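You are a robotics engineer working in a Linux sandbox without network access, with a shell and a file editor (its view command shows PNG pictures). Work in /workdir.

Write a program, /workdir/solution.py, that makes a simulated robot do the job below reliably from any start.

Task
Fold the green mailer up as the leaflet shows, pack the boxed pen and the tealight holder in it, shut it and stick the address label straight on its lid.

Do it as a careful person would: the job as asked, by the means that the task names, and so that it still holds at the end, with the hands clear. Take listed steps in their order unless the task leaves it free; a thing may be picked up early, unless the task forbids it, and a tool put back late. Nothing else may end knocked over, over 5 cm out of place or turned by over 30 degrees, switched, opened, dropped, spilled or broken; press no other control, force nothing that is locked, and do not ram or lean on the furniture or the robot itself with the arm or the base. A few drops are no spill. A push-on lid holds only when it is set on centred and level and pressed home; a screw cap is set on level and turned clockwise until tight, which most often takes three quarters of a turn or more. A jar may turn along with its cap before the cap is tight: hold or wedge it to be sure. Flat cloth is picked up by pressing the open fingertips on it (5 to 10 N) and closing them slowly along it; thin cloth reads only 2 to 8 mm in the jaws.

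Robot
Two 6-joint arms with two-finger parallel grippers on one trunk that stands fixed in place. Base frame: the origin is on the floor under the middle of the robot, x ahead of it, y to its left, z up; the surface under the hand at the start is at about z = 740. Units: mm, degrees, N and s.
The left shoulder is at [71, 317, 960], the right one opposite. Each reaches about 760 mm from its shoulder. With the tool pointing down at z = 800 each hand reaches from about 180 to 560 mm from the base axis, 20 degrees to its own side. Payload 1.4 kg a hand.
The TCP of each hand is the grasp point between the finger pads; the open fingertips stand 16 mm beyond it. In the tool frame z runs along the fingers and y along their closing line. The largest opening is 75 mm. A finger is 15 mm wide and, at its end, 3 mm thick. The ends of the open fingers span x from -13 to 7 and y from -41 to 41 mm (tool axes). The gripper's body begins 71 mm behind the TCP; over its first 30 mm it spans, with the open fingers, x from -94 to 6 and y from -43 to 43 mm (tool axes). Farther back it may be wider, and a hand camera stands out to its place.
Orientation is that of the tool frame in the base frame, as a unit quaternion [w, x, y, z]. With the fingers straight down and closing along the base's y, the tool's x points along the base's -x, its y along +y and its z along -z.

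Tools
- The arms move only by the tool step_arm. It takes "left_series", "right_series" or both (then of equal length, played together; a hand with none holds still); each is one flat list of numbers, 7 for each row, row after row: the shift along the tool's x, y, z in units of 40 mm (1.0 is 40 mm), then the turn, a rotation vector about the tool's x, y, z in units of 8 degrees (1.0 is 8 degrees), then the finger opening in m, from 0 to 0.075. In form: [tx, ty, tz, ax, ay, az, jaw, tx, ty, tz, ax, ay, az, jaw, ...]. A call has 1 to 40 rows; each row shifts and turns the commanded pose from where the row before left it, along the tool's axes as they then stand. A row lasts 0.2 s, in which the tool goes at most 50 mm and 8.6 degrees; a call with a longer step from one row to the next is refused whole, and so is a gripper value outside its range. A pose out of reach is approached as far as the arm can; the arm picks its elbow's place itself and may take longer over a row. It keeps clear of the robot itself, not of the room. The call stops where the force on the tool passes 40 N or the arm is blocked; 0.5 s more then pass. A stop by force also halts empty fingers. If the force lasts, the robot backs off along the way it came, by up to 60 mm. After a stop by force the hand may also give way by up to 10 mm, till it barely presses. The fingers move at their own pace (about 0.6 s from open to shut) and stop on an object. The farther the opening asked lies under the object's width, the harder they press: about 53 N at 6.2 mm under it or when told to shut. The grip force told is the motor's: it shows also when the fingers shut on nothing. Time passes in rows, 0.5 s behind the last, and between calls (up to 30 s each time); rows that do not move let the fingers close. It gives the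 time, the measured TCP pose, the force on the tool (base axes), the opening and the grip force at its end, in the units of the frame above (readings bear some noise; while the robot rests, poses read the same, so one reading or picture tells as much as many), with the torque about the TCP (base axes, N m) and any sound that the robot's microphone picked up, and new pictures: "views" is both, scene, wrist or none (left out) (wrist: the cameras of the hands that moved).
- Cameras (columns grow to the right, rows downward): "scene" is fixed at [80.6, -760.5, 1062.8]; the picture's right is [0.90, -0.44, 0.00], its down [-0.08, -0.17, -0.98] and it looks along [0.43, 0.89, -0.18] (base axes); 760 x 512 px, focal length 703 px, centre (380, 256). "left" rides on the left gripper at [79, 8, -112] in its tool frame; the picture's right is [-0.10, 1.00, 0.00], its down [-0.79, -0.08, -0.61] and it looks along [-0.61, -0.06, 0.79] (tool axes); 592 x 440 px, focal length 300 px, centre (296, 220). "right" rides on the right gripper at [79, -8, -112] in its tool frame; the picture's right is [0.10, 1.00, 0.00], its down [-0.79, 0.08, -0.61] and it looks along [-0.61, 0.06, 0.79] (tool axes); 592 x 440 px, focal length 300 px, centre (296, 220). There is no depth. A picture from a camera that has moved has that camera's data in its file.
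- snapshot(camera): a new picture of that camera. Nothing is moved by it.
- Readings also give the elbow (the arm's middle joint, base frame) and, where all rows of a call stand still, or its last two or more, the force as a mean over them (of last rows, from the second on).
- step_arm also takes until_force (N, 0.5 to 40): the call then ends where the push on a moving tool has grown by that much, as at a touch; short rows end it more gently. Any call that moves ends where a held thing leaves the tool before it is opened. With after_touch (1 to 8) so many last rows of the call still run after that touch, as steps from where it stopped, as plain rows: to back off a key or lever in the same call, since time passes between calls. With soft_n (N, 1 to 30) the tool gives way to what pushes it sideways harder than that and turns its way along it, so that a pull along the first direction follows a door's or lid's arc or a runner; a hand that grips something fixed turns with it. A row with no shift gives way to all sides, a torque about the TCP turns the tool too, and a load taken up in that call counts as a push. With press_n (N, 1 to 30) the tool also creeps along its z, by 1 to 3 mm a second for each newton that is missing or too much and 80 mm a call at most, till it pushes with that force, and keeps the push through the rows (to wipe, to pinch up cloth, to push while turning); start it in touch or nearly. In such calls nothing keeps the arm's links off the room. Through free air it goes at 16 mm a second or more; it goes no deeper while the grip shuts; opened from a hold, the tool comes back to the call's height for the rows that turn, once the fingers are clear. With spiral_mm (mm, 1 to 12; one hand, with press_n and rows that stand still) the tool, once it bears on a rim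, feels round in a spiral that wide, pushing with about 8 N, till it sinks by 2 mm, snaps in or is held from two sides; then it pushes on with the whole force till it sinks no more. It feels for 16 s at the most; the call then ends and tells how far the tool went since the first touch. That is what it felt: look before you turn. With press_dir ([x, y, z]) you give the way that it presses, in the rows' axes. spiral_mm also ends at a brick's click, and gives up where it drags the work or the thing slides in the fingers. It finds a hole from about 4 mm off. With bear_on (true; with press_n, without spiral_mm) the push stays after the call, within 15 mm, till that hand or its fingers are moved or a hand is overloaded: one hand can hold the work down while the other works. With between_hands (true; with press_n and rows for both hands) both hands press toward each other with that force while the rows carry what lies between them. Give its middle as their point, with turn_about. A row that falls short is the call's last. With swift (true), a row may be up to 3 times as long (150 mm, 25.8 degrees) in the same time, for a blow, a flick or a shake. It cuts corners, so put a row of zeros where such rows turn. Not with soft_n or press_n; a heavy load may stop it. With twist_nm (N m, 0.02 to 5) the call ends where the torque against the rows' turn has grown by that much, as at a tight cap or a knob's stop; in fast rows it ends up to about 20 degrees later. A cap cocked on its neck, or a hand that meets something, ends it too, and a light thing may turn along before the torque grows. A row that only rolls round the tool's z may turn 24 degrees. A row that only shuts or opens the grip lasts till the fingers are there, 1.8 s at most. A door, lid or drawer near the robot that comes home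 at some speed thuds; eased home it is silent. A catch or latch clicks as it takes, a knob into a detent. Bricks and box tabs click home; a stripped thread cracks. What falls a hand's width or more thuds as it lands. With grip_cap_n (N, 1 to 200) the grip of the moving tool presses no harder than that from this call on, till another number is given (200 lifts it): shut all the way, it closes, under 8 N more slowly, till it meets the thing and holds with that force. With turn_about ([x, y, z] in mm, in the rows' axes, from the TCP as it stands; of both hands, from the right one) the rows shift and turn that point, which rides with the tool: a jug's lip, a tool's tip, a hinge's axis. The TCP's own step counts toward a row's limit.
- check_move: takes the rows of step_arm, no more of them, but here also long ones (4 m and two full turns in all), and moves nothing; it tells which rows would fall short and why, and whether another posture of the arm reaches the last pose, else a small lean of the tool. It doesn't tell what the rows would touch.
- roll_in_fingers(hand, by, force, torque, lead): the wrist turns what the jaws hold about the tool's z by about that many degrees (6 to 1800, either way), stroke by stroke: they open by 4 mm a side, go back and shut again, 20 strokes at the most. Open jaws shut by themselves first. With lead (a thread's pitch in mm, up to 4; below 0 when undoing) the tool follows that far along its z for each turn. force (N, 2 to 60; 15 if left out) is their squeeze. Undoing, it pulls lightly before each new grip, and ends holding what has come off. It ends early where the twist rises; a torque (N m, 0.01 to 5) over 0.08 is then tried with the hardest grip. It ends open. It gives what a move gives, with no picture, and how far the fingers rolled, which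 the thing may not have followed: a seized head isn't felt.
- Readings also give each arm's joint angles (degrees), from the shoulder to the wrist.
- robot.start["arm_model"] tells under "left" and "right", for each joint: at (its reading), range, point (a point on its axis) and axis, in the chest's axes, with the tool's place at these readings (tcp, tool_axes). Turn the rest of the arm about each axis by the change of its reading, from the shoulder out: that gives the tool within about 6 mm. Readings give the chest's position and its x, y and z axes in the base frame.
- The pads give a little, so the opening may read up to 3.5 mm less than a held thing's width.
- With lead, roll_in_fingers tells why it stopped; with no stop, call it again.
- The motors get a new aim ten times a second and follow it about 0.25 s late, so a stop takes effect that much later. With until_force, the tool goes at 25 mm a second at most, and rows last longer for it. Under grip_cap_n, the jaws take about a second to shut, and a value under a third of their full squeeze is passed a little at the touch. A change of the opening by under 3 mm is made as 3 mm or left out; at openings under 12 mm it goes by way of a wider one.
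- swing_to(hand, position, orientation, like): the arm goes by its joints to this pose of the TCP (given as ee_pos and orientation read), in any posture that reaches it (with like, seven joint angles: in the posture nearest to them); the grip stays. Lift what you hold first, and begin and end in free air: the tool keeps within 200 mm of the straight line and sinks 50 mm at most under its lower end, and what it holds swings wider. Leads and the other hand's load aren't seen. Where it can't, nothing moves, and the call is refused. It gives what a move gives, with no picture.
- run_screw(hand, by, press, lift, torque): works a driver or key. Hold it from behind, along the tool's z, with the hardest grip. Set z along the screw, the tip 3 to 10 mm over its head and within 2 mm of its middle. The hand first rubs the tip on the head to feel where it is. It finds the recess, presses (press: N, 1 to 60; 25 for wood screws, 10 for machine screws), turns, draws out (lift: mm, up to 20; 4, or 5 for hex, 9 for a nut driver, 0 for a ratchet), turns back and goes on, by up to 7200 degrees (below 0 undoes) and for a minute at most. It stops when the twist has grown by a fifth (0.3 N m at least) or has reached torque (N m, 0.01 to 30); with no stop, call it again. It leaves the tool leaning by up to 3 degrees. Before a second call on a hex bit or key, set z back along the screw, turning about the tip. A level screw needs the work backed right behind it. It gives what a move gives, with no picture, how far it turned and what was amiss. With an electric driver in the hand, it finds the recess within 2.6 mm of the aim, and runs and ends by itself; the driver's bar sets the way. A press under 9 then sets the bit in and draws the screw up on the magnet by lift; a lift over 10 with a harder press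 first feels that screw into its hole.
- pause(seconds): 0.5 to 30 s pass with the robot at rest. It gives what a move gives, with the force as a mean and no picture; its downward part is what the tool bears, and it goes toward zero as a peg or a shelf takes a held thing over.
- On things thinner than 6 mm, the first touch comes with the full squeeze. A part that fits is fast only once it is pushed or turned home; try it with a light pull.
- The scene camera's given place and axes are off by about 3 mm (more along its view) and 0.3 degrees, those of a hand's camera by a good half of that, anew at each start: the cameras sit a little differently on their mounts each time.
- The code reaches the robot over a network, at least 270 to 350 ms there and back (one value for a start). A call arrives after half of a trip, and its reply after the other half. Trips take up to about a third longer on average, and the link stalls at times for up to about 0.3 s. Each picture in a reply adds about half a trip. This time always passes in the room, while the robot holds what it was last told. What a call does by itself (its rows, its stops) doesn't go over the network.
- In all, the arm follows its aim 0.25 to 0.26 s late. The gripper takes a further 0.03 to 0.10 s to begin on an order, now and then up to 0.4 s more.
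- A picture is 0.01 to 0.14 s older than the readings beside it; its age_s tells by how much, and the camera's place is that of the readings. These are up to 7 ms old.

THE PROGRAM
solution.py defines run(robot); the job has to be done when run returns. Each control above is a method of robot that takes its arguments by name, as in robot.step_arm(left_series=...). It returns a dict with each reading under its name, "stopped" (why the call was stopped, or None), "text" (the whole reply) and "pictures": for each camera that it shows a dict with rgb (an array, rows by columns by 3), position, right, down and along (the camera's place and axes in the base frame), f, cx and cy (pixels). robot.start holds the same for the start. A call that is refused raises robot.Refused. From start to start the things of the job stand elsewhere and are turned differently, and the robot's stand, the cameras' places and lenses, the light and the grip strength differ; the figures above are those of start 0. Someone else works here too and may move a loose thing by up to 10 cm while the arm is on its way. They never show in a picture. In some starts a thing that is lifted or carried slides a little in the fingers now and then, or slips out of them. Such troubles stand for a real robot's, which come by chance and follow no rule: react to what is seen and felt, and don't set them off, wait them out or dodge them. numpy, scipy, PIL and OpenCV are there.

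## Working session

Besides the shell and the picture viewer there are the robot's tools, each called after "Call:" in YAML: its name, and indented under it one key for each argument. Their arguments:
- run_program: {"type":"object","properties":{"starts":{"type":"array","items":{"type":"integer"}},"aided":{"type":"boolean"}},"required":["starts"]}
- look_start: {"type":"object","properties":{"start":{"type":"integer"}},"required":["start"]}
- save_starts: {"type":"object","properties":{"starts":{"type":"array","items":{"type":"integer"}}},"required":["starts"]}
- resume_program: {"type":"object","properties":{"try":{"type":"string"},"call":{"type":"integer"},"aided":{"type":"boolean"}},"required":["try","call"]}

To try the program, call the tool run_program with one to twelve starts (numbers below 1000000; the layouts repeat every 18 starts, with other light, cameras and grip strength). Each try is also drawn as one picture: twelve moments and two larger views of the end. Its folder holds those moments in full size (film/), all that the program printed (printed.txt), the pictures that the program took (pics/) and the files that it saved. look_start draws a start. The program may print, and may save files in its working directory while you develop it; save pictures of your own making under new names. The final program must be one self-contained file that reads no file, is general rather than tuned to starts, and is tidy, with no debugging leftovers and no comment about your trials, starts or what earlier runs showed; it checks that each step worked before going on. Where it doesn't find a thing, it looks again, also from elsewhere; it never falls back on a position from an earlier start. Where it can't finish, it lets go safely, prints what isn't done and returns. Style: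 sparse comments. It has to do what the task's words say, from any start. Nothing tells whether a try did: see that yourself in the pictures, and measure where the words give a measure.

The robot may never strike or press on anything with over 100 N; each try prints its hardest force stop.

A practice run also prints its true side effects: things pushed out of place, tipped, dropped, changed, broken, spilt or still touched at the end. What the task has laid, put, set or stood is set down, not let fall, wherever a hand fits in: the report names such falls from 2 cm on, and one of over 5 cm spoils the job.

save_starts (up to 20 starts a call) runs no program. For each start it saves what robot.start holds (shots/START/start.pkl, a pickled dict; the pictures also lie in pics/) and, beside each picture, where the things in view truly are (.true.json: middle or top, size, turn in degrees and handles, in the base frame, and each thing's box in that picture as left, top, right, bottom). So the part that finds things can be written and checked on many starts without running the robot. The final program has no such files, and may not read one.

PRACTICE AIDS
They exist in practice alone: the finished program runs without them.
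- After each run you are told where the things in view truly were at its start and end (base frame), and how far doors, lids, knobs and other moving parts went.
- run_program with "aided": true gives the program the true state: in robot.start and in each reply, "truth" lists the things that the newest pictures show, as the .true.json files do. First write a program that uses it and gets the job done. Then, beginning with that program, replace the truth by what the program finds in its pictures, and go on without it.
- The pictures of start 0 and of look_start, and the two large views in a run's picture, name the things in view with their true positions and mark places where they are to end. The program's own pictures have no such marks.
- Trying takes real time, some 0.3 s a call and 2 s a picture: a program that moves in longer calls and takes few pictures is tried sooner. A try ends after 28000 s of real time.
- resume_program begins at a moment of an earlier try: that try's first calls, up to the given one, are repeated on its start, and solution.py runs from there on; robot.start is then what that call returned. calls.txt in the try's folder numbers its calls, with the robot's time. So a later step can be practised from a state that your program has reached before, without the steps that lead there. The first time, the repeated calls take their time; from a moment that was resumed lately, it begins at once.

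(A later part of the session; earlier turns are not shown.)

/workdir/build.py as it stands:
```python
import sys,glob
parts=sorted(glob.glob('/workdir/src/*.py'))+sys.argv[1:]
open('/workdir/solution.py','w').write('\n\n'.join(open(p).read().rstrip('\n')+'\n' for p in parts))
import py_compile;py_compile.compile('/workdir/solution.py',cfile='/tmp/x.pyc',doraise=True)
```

```bash
cd /workdir && python3 build.py exp/dev.py && wc -l src/*.py
```

```text
   126 src/00_head.py
   148 src/10_kin.py
   109 src/20_card.py
   308 src/30_sight.py
    85 src/34_desk.py
    82 src/36_things.py
   283 src/40_rig.py
    92 src/45_plan.py
    91 src/50_look.py
   107 src/55_move.py
   169 src/60_walls.py
   175 src/65_sides.py
   148 src/70_pack.py
   146 src/75_shut.py
   129 src/80_label.py
    52 src/90_run.py
  2250 total
```

```bash
cd /workdir && cat src/00_head.py src/40_rig.py src/45_plan.py
```

```text
"""Folds the green mailer, packs the pen and the tealight holder, shuts it and labels it."""
import contextlib
import copy
import functools
import itertools
import re

import cv2
import numpy as np
from scipy import ndimage
from scipy.optimize import least_squares
from scipy.sparse.csgraph import dijkstra
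from scipy.spatial.transform import Rotation

DESK = 740.0
UP, FREE = np.array([0.0, 0.0, 1.0]), np.zeros(3)


class Failed(Exception):
    pass


class FellShort(Failed):
    pass


def vec(*a):
    return np.array(a, float)


def unit(v):
    return v / np.linalg.norm(v)


def wrap(a):
    return (a + 180.0) % 360.0 - 180.0


def cosd(a):
    return np.cos(np.radians(a))


def sind(a):
    return np.sin(np.radians(a))


def atan2d(y, x):
    return np.degrees(np.arctan2(y, x))


def rx(a):
    c, s = cosd(a), sind(a)
    return np.array([[1, 0, 0], [0, c, -s], [0, s, c]])


def ry(a):
    c, s = cosd(a), sind(a)
    return np.array([[c, 0, s], [0, 1, 0], [-s, 0, c]])


def rz(a):
    c, s = cosd(a), sind(a)
    return np.array([[c, -s, 0], [s, c, 0], [0, 0, 1]])


def rot(v):
    return cv2.Rodrigues(np.radians(np.asarray(v, float)))[0]


def rotvec(R):
    w = vec(R[2, 1] - R[1, 2], R[0, 2] - R[2, 0], R[1, 0] - R[0, 1]) / 2
    s, c = np.linalg.norm(w), (np.trace(R) - 1) / 2
    if c < -0.9:
        return np.degrees(Rotation.from_matrix(R).as_rotvec())
    return w * atan2d(s, c) / max(s, 1e-12)


def pose(p=(0, 0, 0), R=np.eye(3)):
    T = np.eye(4)
    T[:3, :3], T[:3, 3] = R, p
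    return T


def inv(T):
    return pose(-T[:3, :3].T @ T[:3, 3], T[:3, :3].T)


def apply(T, P):
    return np.asarray(P, float) @ T[:3, :3].T + T[:3, 3]


def shifted(T, d):
    return pose(T[:3, 3] + d, T[:3, :3])


def blend(A, B, s):
    turn = rot(s * rotvec(A[:3, :3].T @ B[:3, :3]))
    return pose(A[:3, 3] + s * (B[:3, 3] - A[:3, 3]), A[:3, :3] @ turn)


def apart(A, B):
    return np.linalg.norm(A[:3, 3] - B[:3, 3]), np.linalg.norm(rotvec(A[:3, :3].T @ B[:3, :3]))


def turn_about(point, turn):
    R = rot(turn)
    return pose(point - R @ np.asarray(point, float), R)


def grid(*axes):
    return np.stack(np.meshgrid(*axes, indexing='ij'), -1).reshape(-1, len(axes)).astype(float)


def ramp(x, table):
    """The row for x in a table whose first column rises."""
    table = np.array(table, float)
    return [np.interp(x, table[:, 0], column) for column in table.T[1:]]


def lying(place, z=DESK):
    """The frame, or frames, of something at x, y and yaw."""
    x, y, yaw = np.moveaxis(np.asarray(place, float), -1, 0)
    T = np.zeros(x.shape + (4, 4)) + pose(UP * z)
    T[..., 0, 3], T[..., 1, 3], T[..., 1, 0], T[..., 0, 1] = x, y, sind(yaw), -sind(yaw)
    T[..., 0, 0] = T[..., 1, 1] = cosd(yaw)
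    return T
# ---------------------------------------------------------------- moving the arms

LAG = vec(0.15, 0.34, 0.25, 0.22, 0.2, 0.2)
STIFFNESS = vec(80, 80, 80, 30, 25, 25)
PARK = {side: pose((300, 340 * SIDE[side], 950), rz(-20 * SIDE[side]) @ ry(-10) @ DOWN) for side in SIDE}


def touch(point, R, x=0.0, y=0.0):
    """The pose that brings the fingertips, or a spot beside them, to a point."""
    return pose(np.asarray(point, float) - R @ (TIP + vec(x, y, 0)), R)


class Arm:
    def __init__(self, side, reply):
        self.side, self.jaw, self.load = side, 75.0, []
        self.reset(reply)

    def reset(self, reply):
        self.command = read_pose(reply, self.side)
        self.joints = solve_arm(self.side, self.command)[0]
        self.lean, self.trim, self.push, self.rests = np.zeros(6), np.zeros(6), np.zeros(3), 0.2

    def rested(self, reply):
        """Where the free hand comes to rest tells what pose the robot is really aiming at."""
        self.rests += 1
        expected, found = chain(self.side, self.joints + self.trim)[0], read_pose(reply, self.side)
        nearer = blend(expected, found, max(0.15, 1 / self.rests, 1 - 3 / (apart(expected, found)[0] + 0.1)))
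        self.command = nearer @ inv(expected) @ self.command

    def lead_in(self, steps):
        joints, jaw, push = steps[0]
        return [(self.joints + s * (joints - self.joints), jaw, s * push) for s in (0.25, 0.5, 0.75)] + steps

    def row(self, joints, jaw, push):
        """Rows that take the joints there, allowing for their friction and for a push on something."""
        self.lean = np.clip(self.lean + (joints - self.joints) / 0.15, -1, 1)
        self.trim *= np.exp(-np.abs(joints - self.joints) / 10)
        self.joints, self.jaw, self.push = joints, jaw, push
        T, points, axes = chain(self.side, joints)
        torque = np.cross(axes, apply(T, TIP) - points) @ push / 1000
        goal = chain(self.side, joints + self.lean * LAG + self.trim + np.degrees(torque / STIFFNESS))[0]
        step, self.command = inv(self.command) @ goal, goal
        return list(step[:3, 3] / 40) + list(rotvec(step[:3, :3]) / 8) + [np.clip(jaw, 0, 75) / 1000]


class Rig:
    """The robot, moved by true poses. A way is a list of stops: pose, jaw opening and push."""

    def __init__(self, robot):
        self.robot, self.reply = robot, robot.start
        self.arms = {side: Arm(side, self.reply) for side in SIDE}
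        self.track, self.desk, self.places, self.clicks = Tracker(), None, {}, 0
        self.holder = self.taken_at = self.grasp = None

    def read_joints(self, side):
        return solve_arm(side, read_pose(self.reply, side))[0]

    def tool(self, side):
        return true_pose(side, self.read_joints(side), self.track.error(side))

    def aim(self, side):
        return true_pose(side, self.arms[side].joints, self.track.error(side))

    def gap(self, side):
        return self.reply[side + '_finger_gap']

    def parts(self, side):
        return arm_parts(side, self.tool(side), self.gap(side))

    def screens(self):
        """What may stand between a camera and the card, apart from the arms."""
        plinth = grid([100, 172], np.linspace(-520, 520, 27), [780, 872], [0])
        feeder = grid([-60, 60], [-43, 99], [0, FEEDER_TOP], [3])
        return [plinth] + [moved(lying(self.places[LABEL]), feeder) for _ in range(LABEL in self.places)]

    def views(self):
        views = [View(name, picture) for name, picture in self.reply.get('pictures', {}).items()]
        for view in views:
            if view.name != 'scene':
                view.joints = self.read_joints(view.name)
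                self.track.mount.setdefault(view.name, inv(read_pose(self.reply, view.name)) @ view.given)
            view.T = self.track.camera(view)
            for side in SIDE:
                view.hide(self.parts(side)[:3] if side == view.name else self.parts(side), view.clear)
            view.screened = view.clear.copy()
            view.hide(self.screens(), view.screened)
        return views

    def snap(self, *cameras):
        """Pictures from these cameras; those of the last move are used where there are any."""
        for camera in cameras:
            pictures = self.reply.get('pictures') or {}
            if camera not in pictures:
                self.reply = {**self.reply, 'pictures': {**pictures, **self.robot.snapshot(camera=camera)['pictures']}}
        return self.views()

    def play(self, steps, watch=False, views=None, **options):
        """Plays lists of (joints, jaw, push), one for each arm that moves, in the same time."""
        count = max(len(s) for s in steps.values())
        steps = {side: [s[k] for k in np.rint(np.linspace(0, len(s) - 1, count)).astype(int)] for side, s in steps.items()}
        if self.holder and self.holder not in steps:
            arm = self.arms[self.holder]
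            steps[self.holder] = [(arm.joints, arm.jaw, np.r_[-0.6 * push[:2], arm.push[2]])
                                  for _, _, push in steps[OTHER[self.holder]]]
        while count:
            series = {side + '_series': [float(n) for step in s[:40] for n in self.arms[side].row(*step)]
                      for side, s in steps.items()}
            if views and count <= 40:
                series['views'] = views
            try:
                self.reply = self.robot.step_arm(**series, **options)
                trouble = self.reply['stopped'] or 'short' in self.reply['text'] and 'a move fell short'
            except self.robot.Refused as refusal:
                trouble = str(refusal)
            self.clicks += 'click' in self.reply['text']
            if trouble:
                for side in steps:
                    self.arms[side].reset(self.reply)
                slip = re.search(r'row (\d+).*held thing left', trouble)
                if watch or not slip:
                    raise (FellShort if 'fell short' in trouble else Failed)(trouble)
                steps = {side: self.arms[side].lead_in(s[int(slip[1]) - 1:]) for side, s in steps.items()}
            else:
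                steps = {side: s[40:] for side, s in steps.items()}
            count = max(len(s) for s in steps.values())

    def line(self, side, way, speed=12.0):
        """Steps along straight lines through the stops of a way."""
        arm, error, offset = self.arms[side], self.track.error(side), pose(TIP)
        last, steps = (self.aim(side) @ offset, arm.jaw, arm.push), []
        for goal in [(T @ offset, jaw, vec(*push)) for T, jaw, push in way]:
            distance, angle = apart(last[0], goal[0])
            count = int(np.ceil(max(distance / speed, angle / 5, abs(goal[1] - last[1]) / 15,
                                    np.linalg.norm(goal[2] - last[2]) / 5, 1)))
            for s in np.arange(1, count + 1) / count:
                joints, margin = joints_for(side, blend(last[0], goal[0], s) @ inv(offset), error)
                if margin < 0.5:
                    raise Failed(f'the {side} arm does not reach there')
                steps.append((joints, last[1] + s * (goal[1] - last[1]), last[2] + s * (goal[2] - last[2])))
            last = goal
        return steps

    def move(self, side, way, speed=12.0, **options):
        self.play({side: self.line(side, way, speed)}, **options)

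    def grip(self, side, jaw, rows=3, **options):
        arm = self.arms[side]
        self.play({side: [(arm.joints, jaw, arm.push)] * rows}, **options)

    def let_go(self, side, jaw=30, back=0.0, up=0.0, **options):
        T, self.holder = self.aim(side), None if self.holder == side else self.holder
        away = shifted(T @ pose((0, 0, -back)), UP * up)
        self.move(side, [(T, max(jaw / 2, self.arms[side].jaw), FREE), (T, jaw, FREE), (away, jaw, FREE)], **options)

    def settle(self, side, within=1.0):
        """Takes up what friction has left between the aim and the free hand."""
        arm = self.arms[side]
        for _ in range(3):
            if np.linalg.norm(apply(self.tool(side), TIP) - apply(self.aim(side), TIP)) < within:
                return
            arm.trim += np.clip(arm.joints - self.read_joints(side), -1.5, 1.5) * 0.8
            self.play({side: [(arm.joints, arm.jaw, arm.push)]})

    def room(self, side, T, jaw):
        """The least distance of an arm from everything known, for a pose or a stack of poses."""
        parts = arm_parts(side, T, jaw)
        balls = joined(parts[:-1] + [moved(T, load) for load in self.arms[side].load])
        things = self.desk.distance(balls) if self.desk else block_distance(PLINTH, balls[..., :3]) - balls[..., 3]
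        gaps = [balls[..., 2] - balls[..., 3] - DESK, card_distance(self.track.frames(), balls), things]
        return np.min([np.min(gaps, 0).min(-1), between(balls, joined(self.parts(OTHER[side]))) - 14, own_gap(parts)], 0)

    def route(self, side, goal, jaw, berth):
        """Postures that take an arm to the goal through free air."""
        error, start = self.track.error(side), self.aim(side)
        last, margin = joints_for(side, goal, error)
        if margin < 0.5:
            raise Failed(f'the {side} arm does not reach there')
        ends = (start, self.room(side, start, self.arms[side].jaw)), (goal, self.room(side, goal, jaw))

        def spare(a, b):
            distance, angle = apart(chain(side, a)[0], chain(side, b)[0])
            T = np.array([true_pose(side, q, error) for q in np.linspace(a, b, 3 + int(max(distance / 18, angle / 8)))[1:]])
            need = [room - 2 + berth / 180 * np.linalg.norm(T[:, :3, 3] - E[:3, 3], axis=1) for E, room in ends]
            return (self.room(side, T, jaw) - np.minimum(np.min(need, 0), berth)).min()

        def retreats(T):
            away = unit(arm_base(side) - T[:3, 3])
            poses = [shifted(T, UP * 60), T @ pose((0, 0, -70)), shifted(T, UP * 130), T @ pose((0, 0, -140)),
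                     shifted(T, vec(0, SIDE[side] * 90, 90)), shifted(T, away * 90 + UP * 70)]
            return [q for q, margin in (joints_for(side, P, error) for P in poses) if margin > 1]

        nodes = [self.arms[side].joints, last, solve_arm(side, PARK[side])[0]] + retreats(start) + retreats(goal)
        weights, known = vec(6, 5, 4, 2, 2, 1), {}
        cost = np.array([[20 + np.linalg.norm((a - b) * weights) for b in nodes] for a in nodes])
        while True:
            before, path = dijkstra(cost, indices=0, return_predecessors=True)[1], [1]
            while path[0] != 0:
                path.insert(0, before[path[0]])
            fresh = [leg for leg in zip(path[:-1], path[1:]) if leg not in known]
            if not fresh:
                return [nodes[k] for k in path]
            for i, k in fresh:
                known[i, k] = known[k, i] = spare(nodes[i], nodes[k])
                cost[i, k] = cost[k, i] = cost[i, k] + (known[i, k] < 0) * (3000 - 500 * known[i, k])

    def travel(self, side, goal, jaw=None, pace=1.0, **options):
        """Where the robot keeps an arm from going on, it is tried with a wider berth."""
        jaw = self.arms[side].jaw if jaw is None else jaw
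        for berth in (18, 40, 70):
            postures, steps = self.route(side, goal, jaw, berth), []
            for a, b in zip(postures[:-1], postures[1:]):
                poses = [chain(side, q)[0] for q in np.linspace(a, b, 9)]
                distance, angle = 8 * np.max([apart(A, B) for A, B in zip(poses[:-1], poses[1:])], axis=0)
                count = int(np.ceil(max(distance / 40, angle / 7, 0.01) / pace))
                steps += [(q, jaw, FREE) for q in np.linspace(a, b, count + 1)[1:]]
            with contextlib.suppress(FellShort):
                self.play({side: steps + steps[-1:]}, **options)
                return self.arms[side].rested(self.reply)
        raise Failed(f'the {side} arm finds no way there')

    def park(self, *sides):
        for side in sides:
            if apart(self.aim(side), PARK[side])[0] > 40:
                self.travel(side, PARK[side])


def stance(camera, out=0.0, back=0.0):
    """Fingers down; the camera sticks out toward an angle, and the tool leans outward and back."""
    return rot((-back, out, 0)) @ rz(camera) @ rx(180)


def natural(side, point, lean, spin=0.0, inward=0.0):
    """The fingers at a point, pointing down and away from the shoulder."""
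    way = point - arm_base(side)
    return touch(point, rz(atan2d(way[1], way[0]) - inward * SIDE[side]) @ ry(-lean) @ rz(spin * SIDE[side]) @ DOWN)


def backed(stop, by, jaw):
    return stop[0] @ pose((0, 0, -by)), jaw, FREE


def raised(stop, by, jaw):
    return shifted(stop[0], UP * by), jaw, FREE


def mirrored(side, T):
    return vec(OUT[side], 1, 1, 1)[:, None] * T * vec(1, OUT[side], 1, 1)


class Hand:
    """A hand led in the mailer's frame as the right one would be; the left one does the mirror image."""

    def __init__(self, rig, side):
        self.rig, self.side = rig, side

    @property
    def other(self):
        return Hand(self.rig, OTHER[self.side])

    def travel(self, stop, **options):
        self.rig.travel(self.side, self.rig.track.M @ mirrored(self.side, stop[0]), stop[1], **options)

    def steps(self, way, speed=12.0, places=None):
        frames = lying([self.rig.track.place] * len(way) if places is None else places)
        return self.rig.line(self.side, [(M @ mirrored(self.side, T), jaw, M[:3, :3] @ (vec(OUT[self.side], 1, 1) * push))
                                         for M, (T, jaw, push) in zip(frames, way)], speed)

    def move(self, way, speed=12.0, places=None, **options):
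        """With places, the hand takes the mailer along to one for each stop."""
        self.rig.play({self.side: self.steps(way, speed, places)}, **options)
        if places is not None:
            self.rig.track.x[PLACE] = places[-1]

    def press(self, way, most, speed=6.0):
        """Goes on stop by stop till the hand pushes that hard."""
        for stop in way:
            self.move([stop], speed)
            if np.linalg.norm(self.rig.reply[self.side + '_wrist_force']) > most:
                return

    def check_hold(self, what, least=1.0):
        if self.rig.gap(self.side) < least:
            raise Failed(f'the {self.side} hand has not got the {what}')
# ---------------------------------------------------------------- where to work

PLACES = grid(np.arange(280, 521, 20), np.arange(-220, 221, 20), np.arange(-150, 16, 7.5))
NEARBY = grid(*[np.arange(-14, 15, 7)] * 2, np.arange(-5, 6, 2.5))
OUTLINE = np.vstack([RIM[::4, :3]] + [panel.corners for panel in PANELS])
OUTLINE_PANEL = np.concatenate([RIM_PANEL[::4]] + [np.full(len(panel.corners), k) for k, panel in enumerate(PANELS)])
BASE_CORNERS = grid([-HALF_U, HALF_U], [-HALF_V, HALF_V], [0], [0])


def leeway(rig, side, T, jaw, push):
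    """Room round an arm. The command for a push downward lies lower and nearer to the robot, and needs room too."""
    parts, toward = arm_parts(side, T, jaw), (arm_base(side) - T[:, None, :3, 3]) * vec(1, 1, 0)
    balls, beyond = joined(parts[:-1]), push[2] * (1.8 * UP - 2.2 * toward / np.linalg.norm(toward, axis=-1, keepdims=True))
    gaps = np.minimum(rig.desk.distance(balls), block_distance(PLINTH, balls[..., :3] + beyond) - balls[..., 3])
    return np.minimum(gaps.min(-1), own_gap(parts) + 2 * min(push[2], 0))


class Scene:
    """A moment of the work: stops of the worker and its helper, and the folds as if the worker were the right hand.
    With a share under 1, the mailer is only so far on its way to the place; one that may sway wants more room."""

    def __init__(self, work=(), helper=(), share=1.0, sway=0.3, **folds):
        self.work, self.helper, self.share, self.sway, self.frames = work, helper, share, sway, shaped(**folds)

    def hands(self, side):
        return [(hand, [(mirrored(hand, T), jaw, push) for T, jaw, push in stops])
                for hand, stops in ((side, self.work), (OTHER[side], self.helper)) if len(stops)]

    def reach(self, rig, side, M):
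        return sum(want(16, 5, np.min([solve_arm(hand, M @ T)[1] for T, _, _ in stops], 0)) for hand, stops in self.hands(side))

    def footing(self, rig, side, M):
        rim = on_panels(self.frames, OUTLINE, OUTLINE_PANEL) * vec(OUT[side], 1, 1)
        room = rig.desk.distance(moved(M, np.c_[rim, np.zeros(len(rim))])).min(-1)
        tips = [(*apply(T, TIP), 12) for _, stops in self.hands(side) for T, _, _ in stops if apply(T, TIP)[2] < 5]
        borne = moved(M, np.vstack([BASE_CORNERS] + tips))
        return bool(self.share) * (want(11, 3.5, room) + self.sway * want(0, 35, room)
                                   + want(0, 6, (borne[..., 0] - borne[..., 3]).min(-1) - rig.desk.edge))

    def things(self, rig, side, M):
        return sum(want(10, 5, np.min([leeway(rig, hand, M @ T, jaw, push) for T, jaw, push in stops], 0))
                   for hand, stops in self.hands(side))

    def arms(self, rig, side, M):
        arms = [[arm_parts(hand, M @ T, jaw) for T, jaw, _ in stops] for hand, stops in self.hands(side)]
        links = [moved(np.linalg.inv(M), joined(parts[6:])) * vec(OUT[side], 1, 1, 1) for arm in arms for parts in arm]
        cost = want(2, 6, card_distance(self.frames, joined(links)).min(-1)) if links else 0.0
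        if len(arms) == 2:
            cost += want(28, 7, np.min([np.minimum(between(joined(a[6:]), joined(b[2:])), between(joined(a[2:]), joined(b[6:])))
                                        for a in arms[0] for b in arms[1]], 0))
        return cost


def off_by(place, goal):
    return np.linalg.norm((place - goal) * vec(1, 1, 3), axis=-1)


def want(need, scale, got):
    return np.exp(np.minimum((need - got) / scale, 12))


def on_the_way(stops=(), by_helper=False, **folds):
    scenes = [Scene(*(((), stops) if by_helper else (stops, ())), share, **folds) for share in (0.0, 0.33, 0.67, 1.0)]
    return scenes + [Scene(share=share, **folds) for share in (0.17, 0.5, 0.83)]


def best_place(rig, side, scenes, ways=([],), origin=None):
    """How cramped these scenes are with the mailer at the best place for them, that place, and the best way there."""
    origin = rig.track.place if origin is None else origin

    def total(test, scenes, places):
        return sum(test(scene, rig, side, lying(origin + scene.share * (places - origin))) for scene in scenes)

    def best(places):
        cost = off_by(places, origin) / 150 + 2.5 * (off_by(places, origin) > 0)
        for test, count in ((Scene.reach, 2000), (Scene.footing, 800), (Scene.things, 200), (Scene.arms, 2)):
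            cost = cost + total(test, scenes, places) + [total(test, way, places) * (off_by(places, origin) > 0) for way in ways]
            keep = np.argsort(cost.min(0))[:count]
            places, cost = places[keep], cost[:, keep]
        return cost[:, 0], places

    cost, places = best(np.vstack([origin, *(place + NEARBY for place in best(PLACES)[1])]))
    return cost.min(), places[0], cost.argmin()


def detour(rig, goal):
    """The next place on a way that takes the mailer past everything to the goal."""
    scene, start, via = Scene(**rig.track.folds), rig.track.place, np.vstack([goal, PLACES])
    via = via[off_by(via, start) + off_by(via, goal) < off_by(start, goal) + 250]
    path = [a + share * (b - a) for a, b in ((start, via), (via, goal)) for share in np.linspace(0.2, 1, 7)]
    cost = np.max([scene.footing(rig, 'right', lying(places)) for places in path], 0)
    return via[np.argmin(cost + (off_by(via, start) + off_by(via, goal)) / 100 + (off_by(via, goal) > 0))]
```

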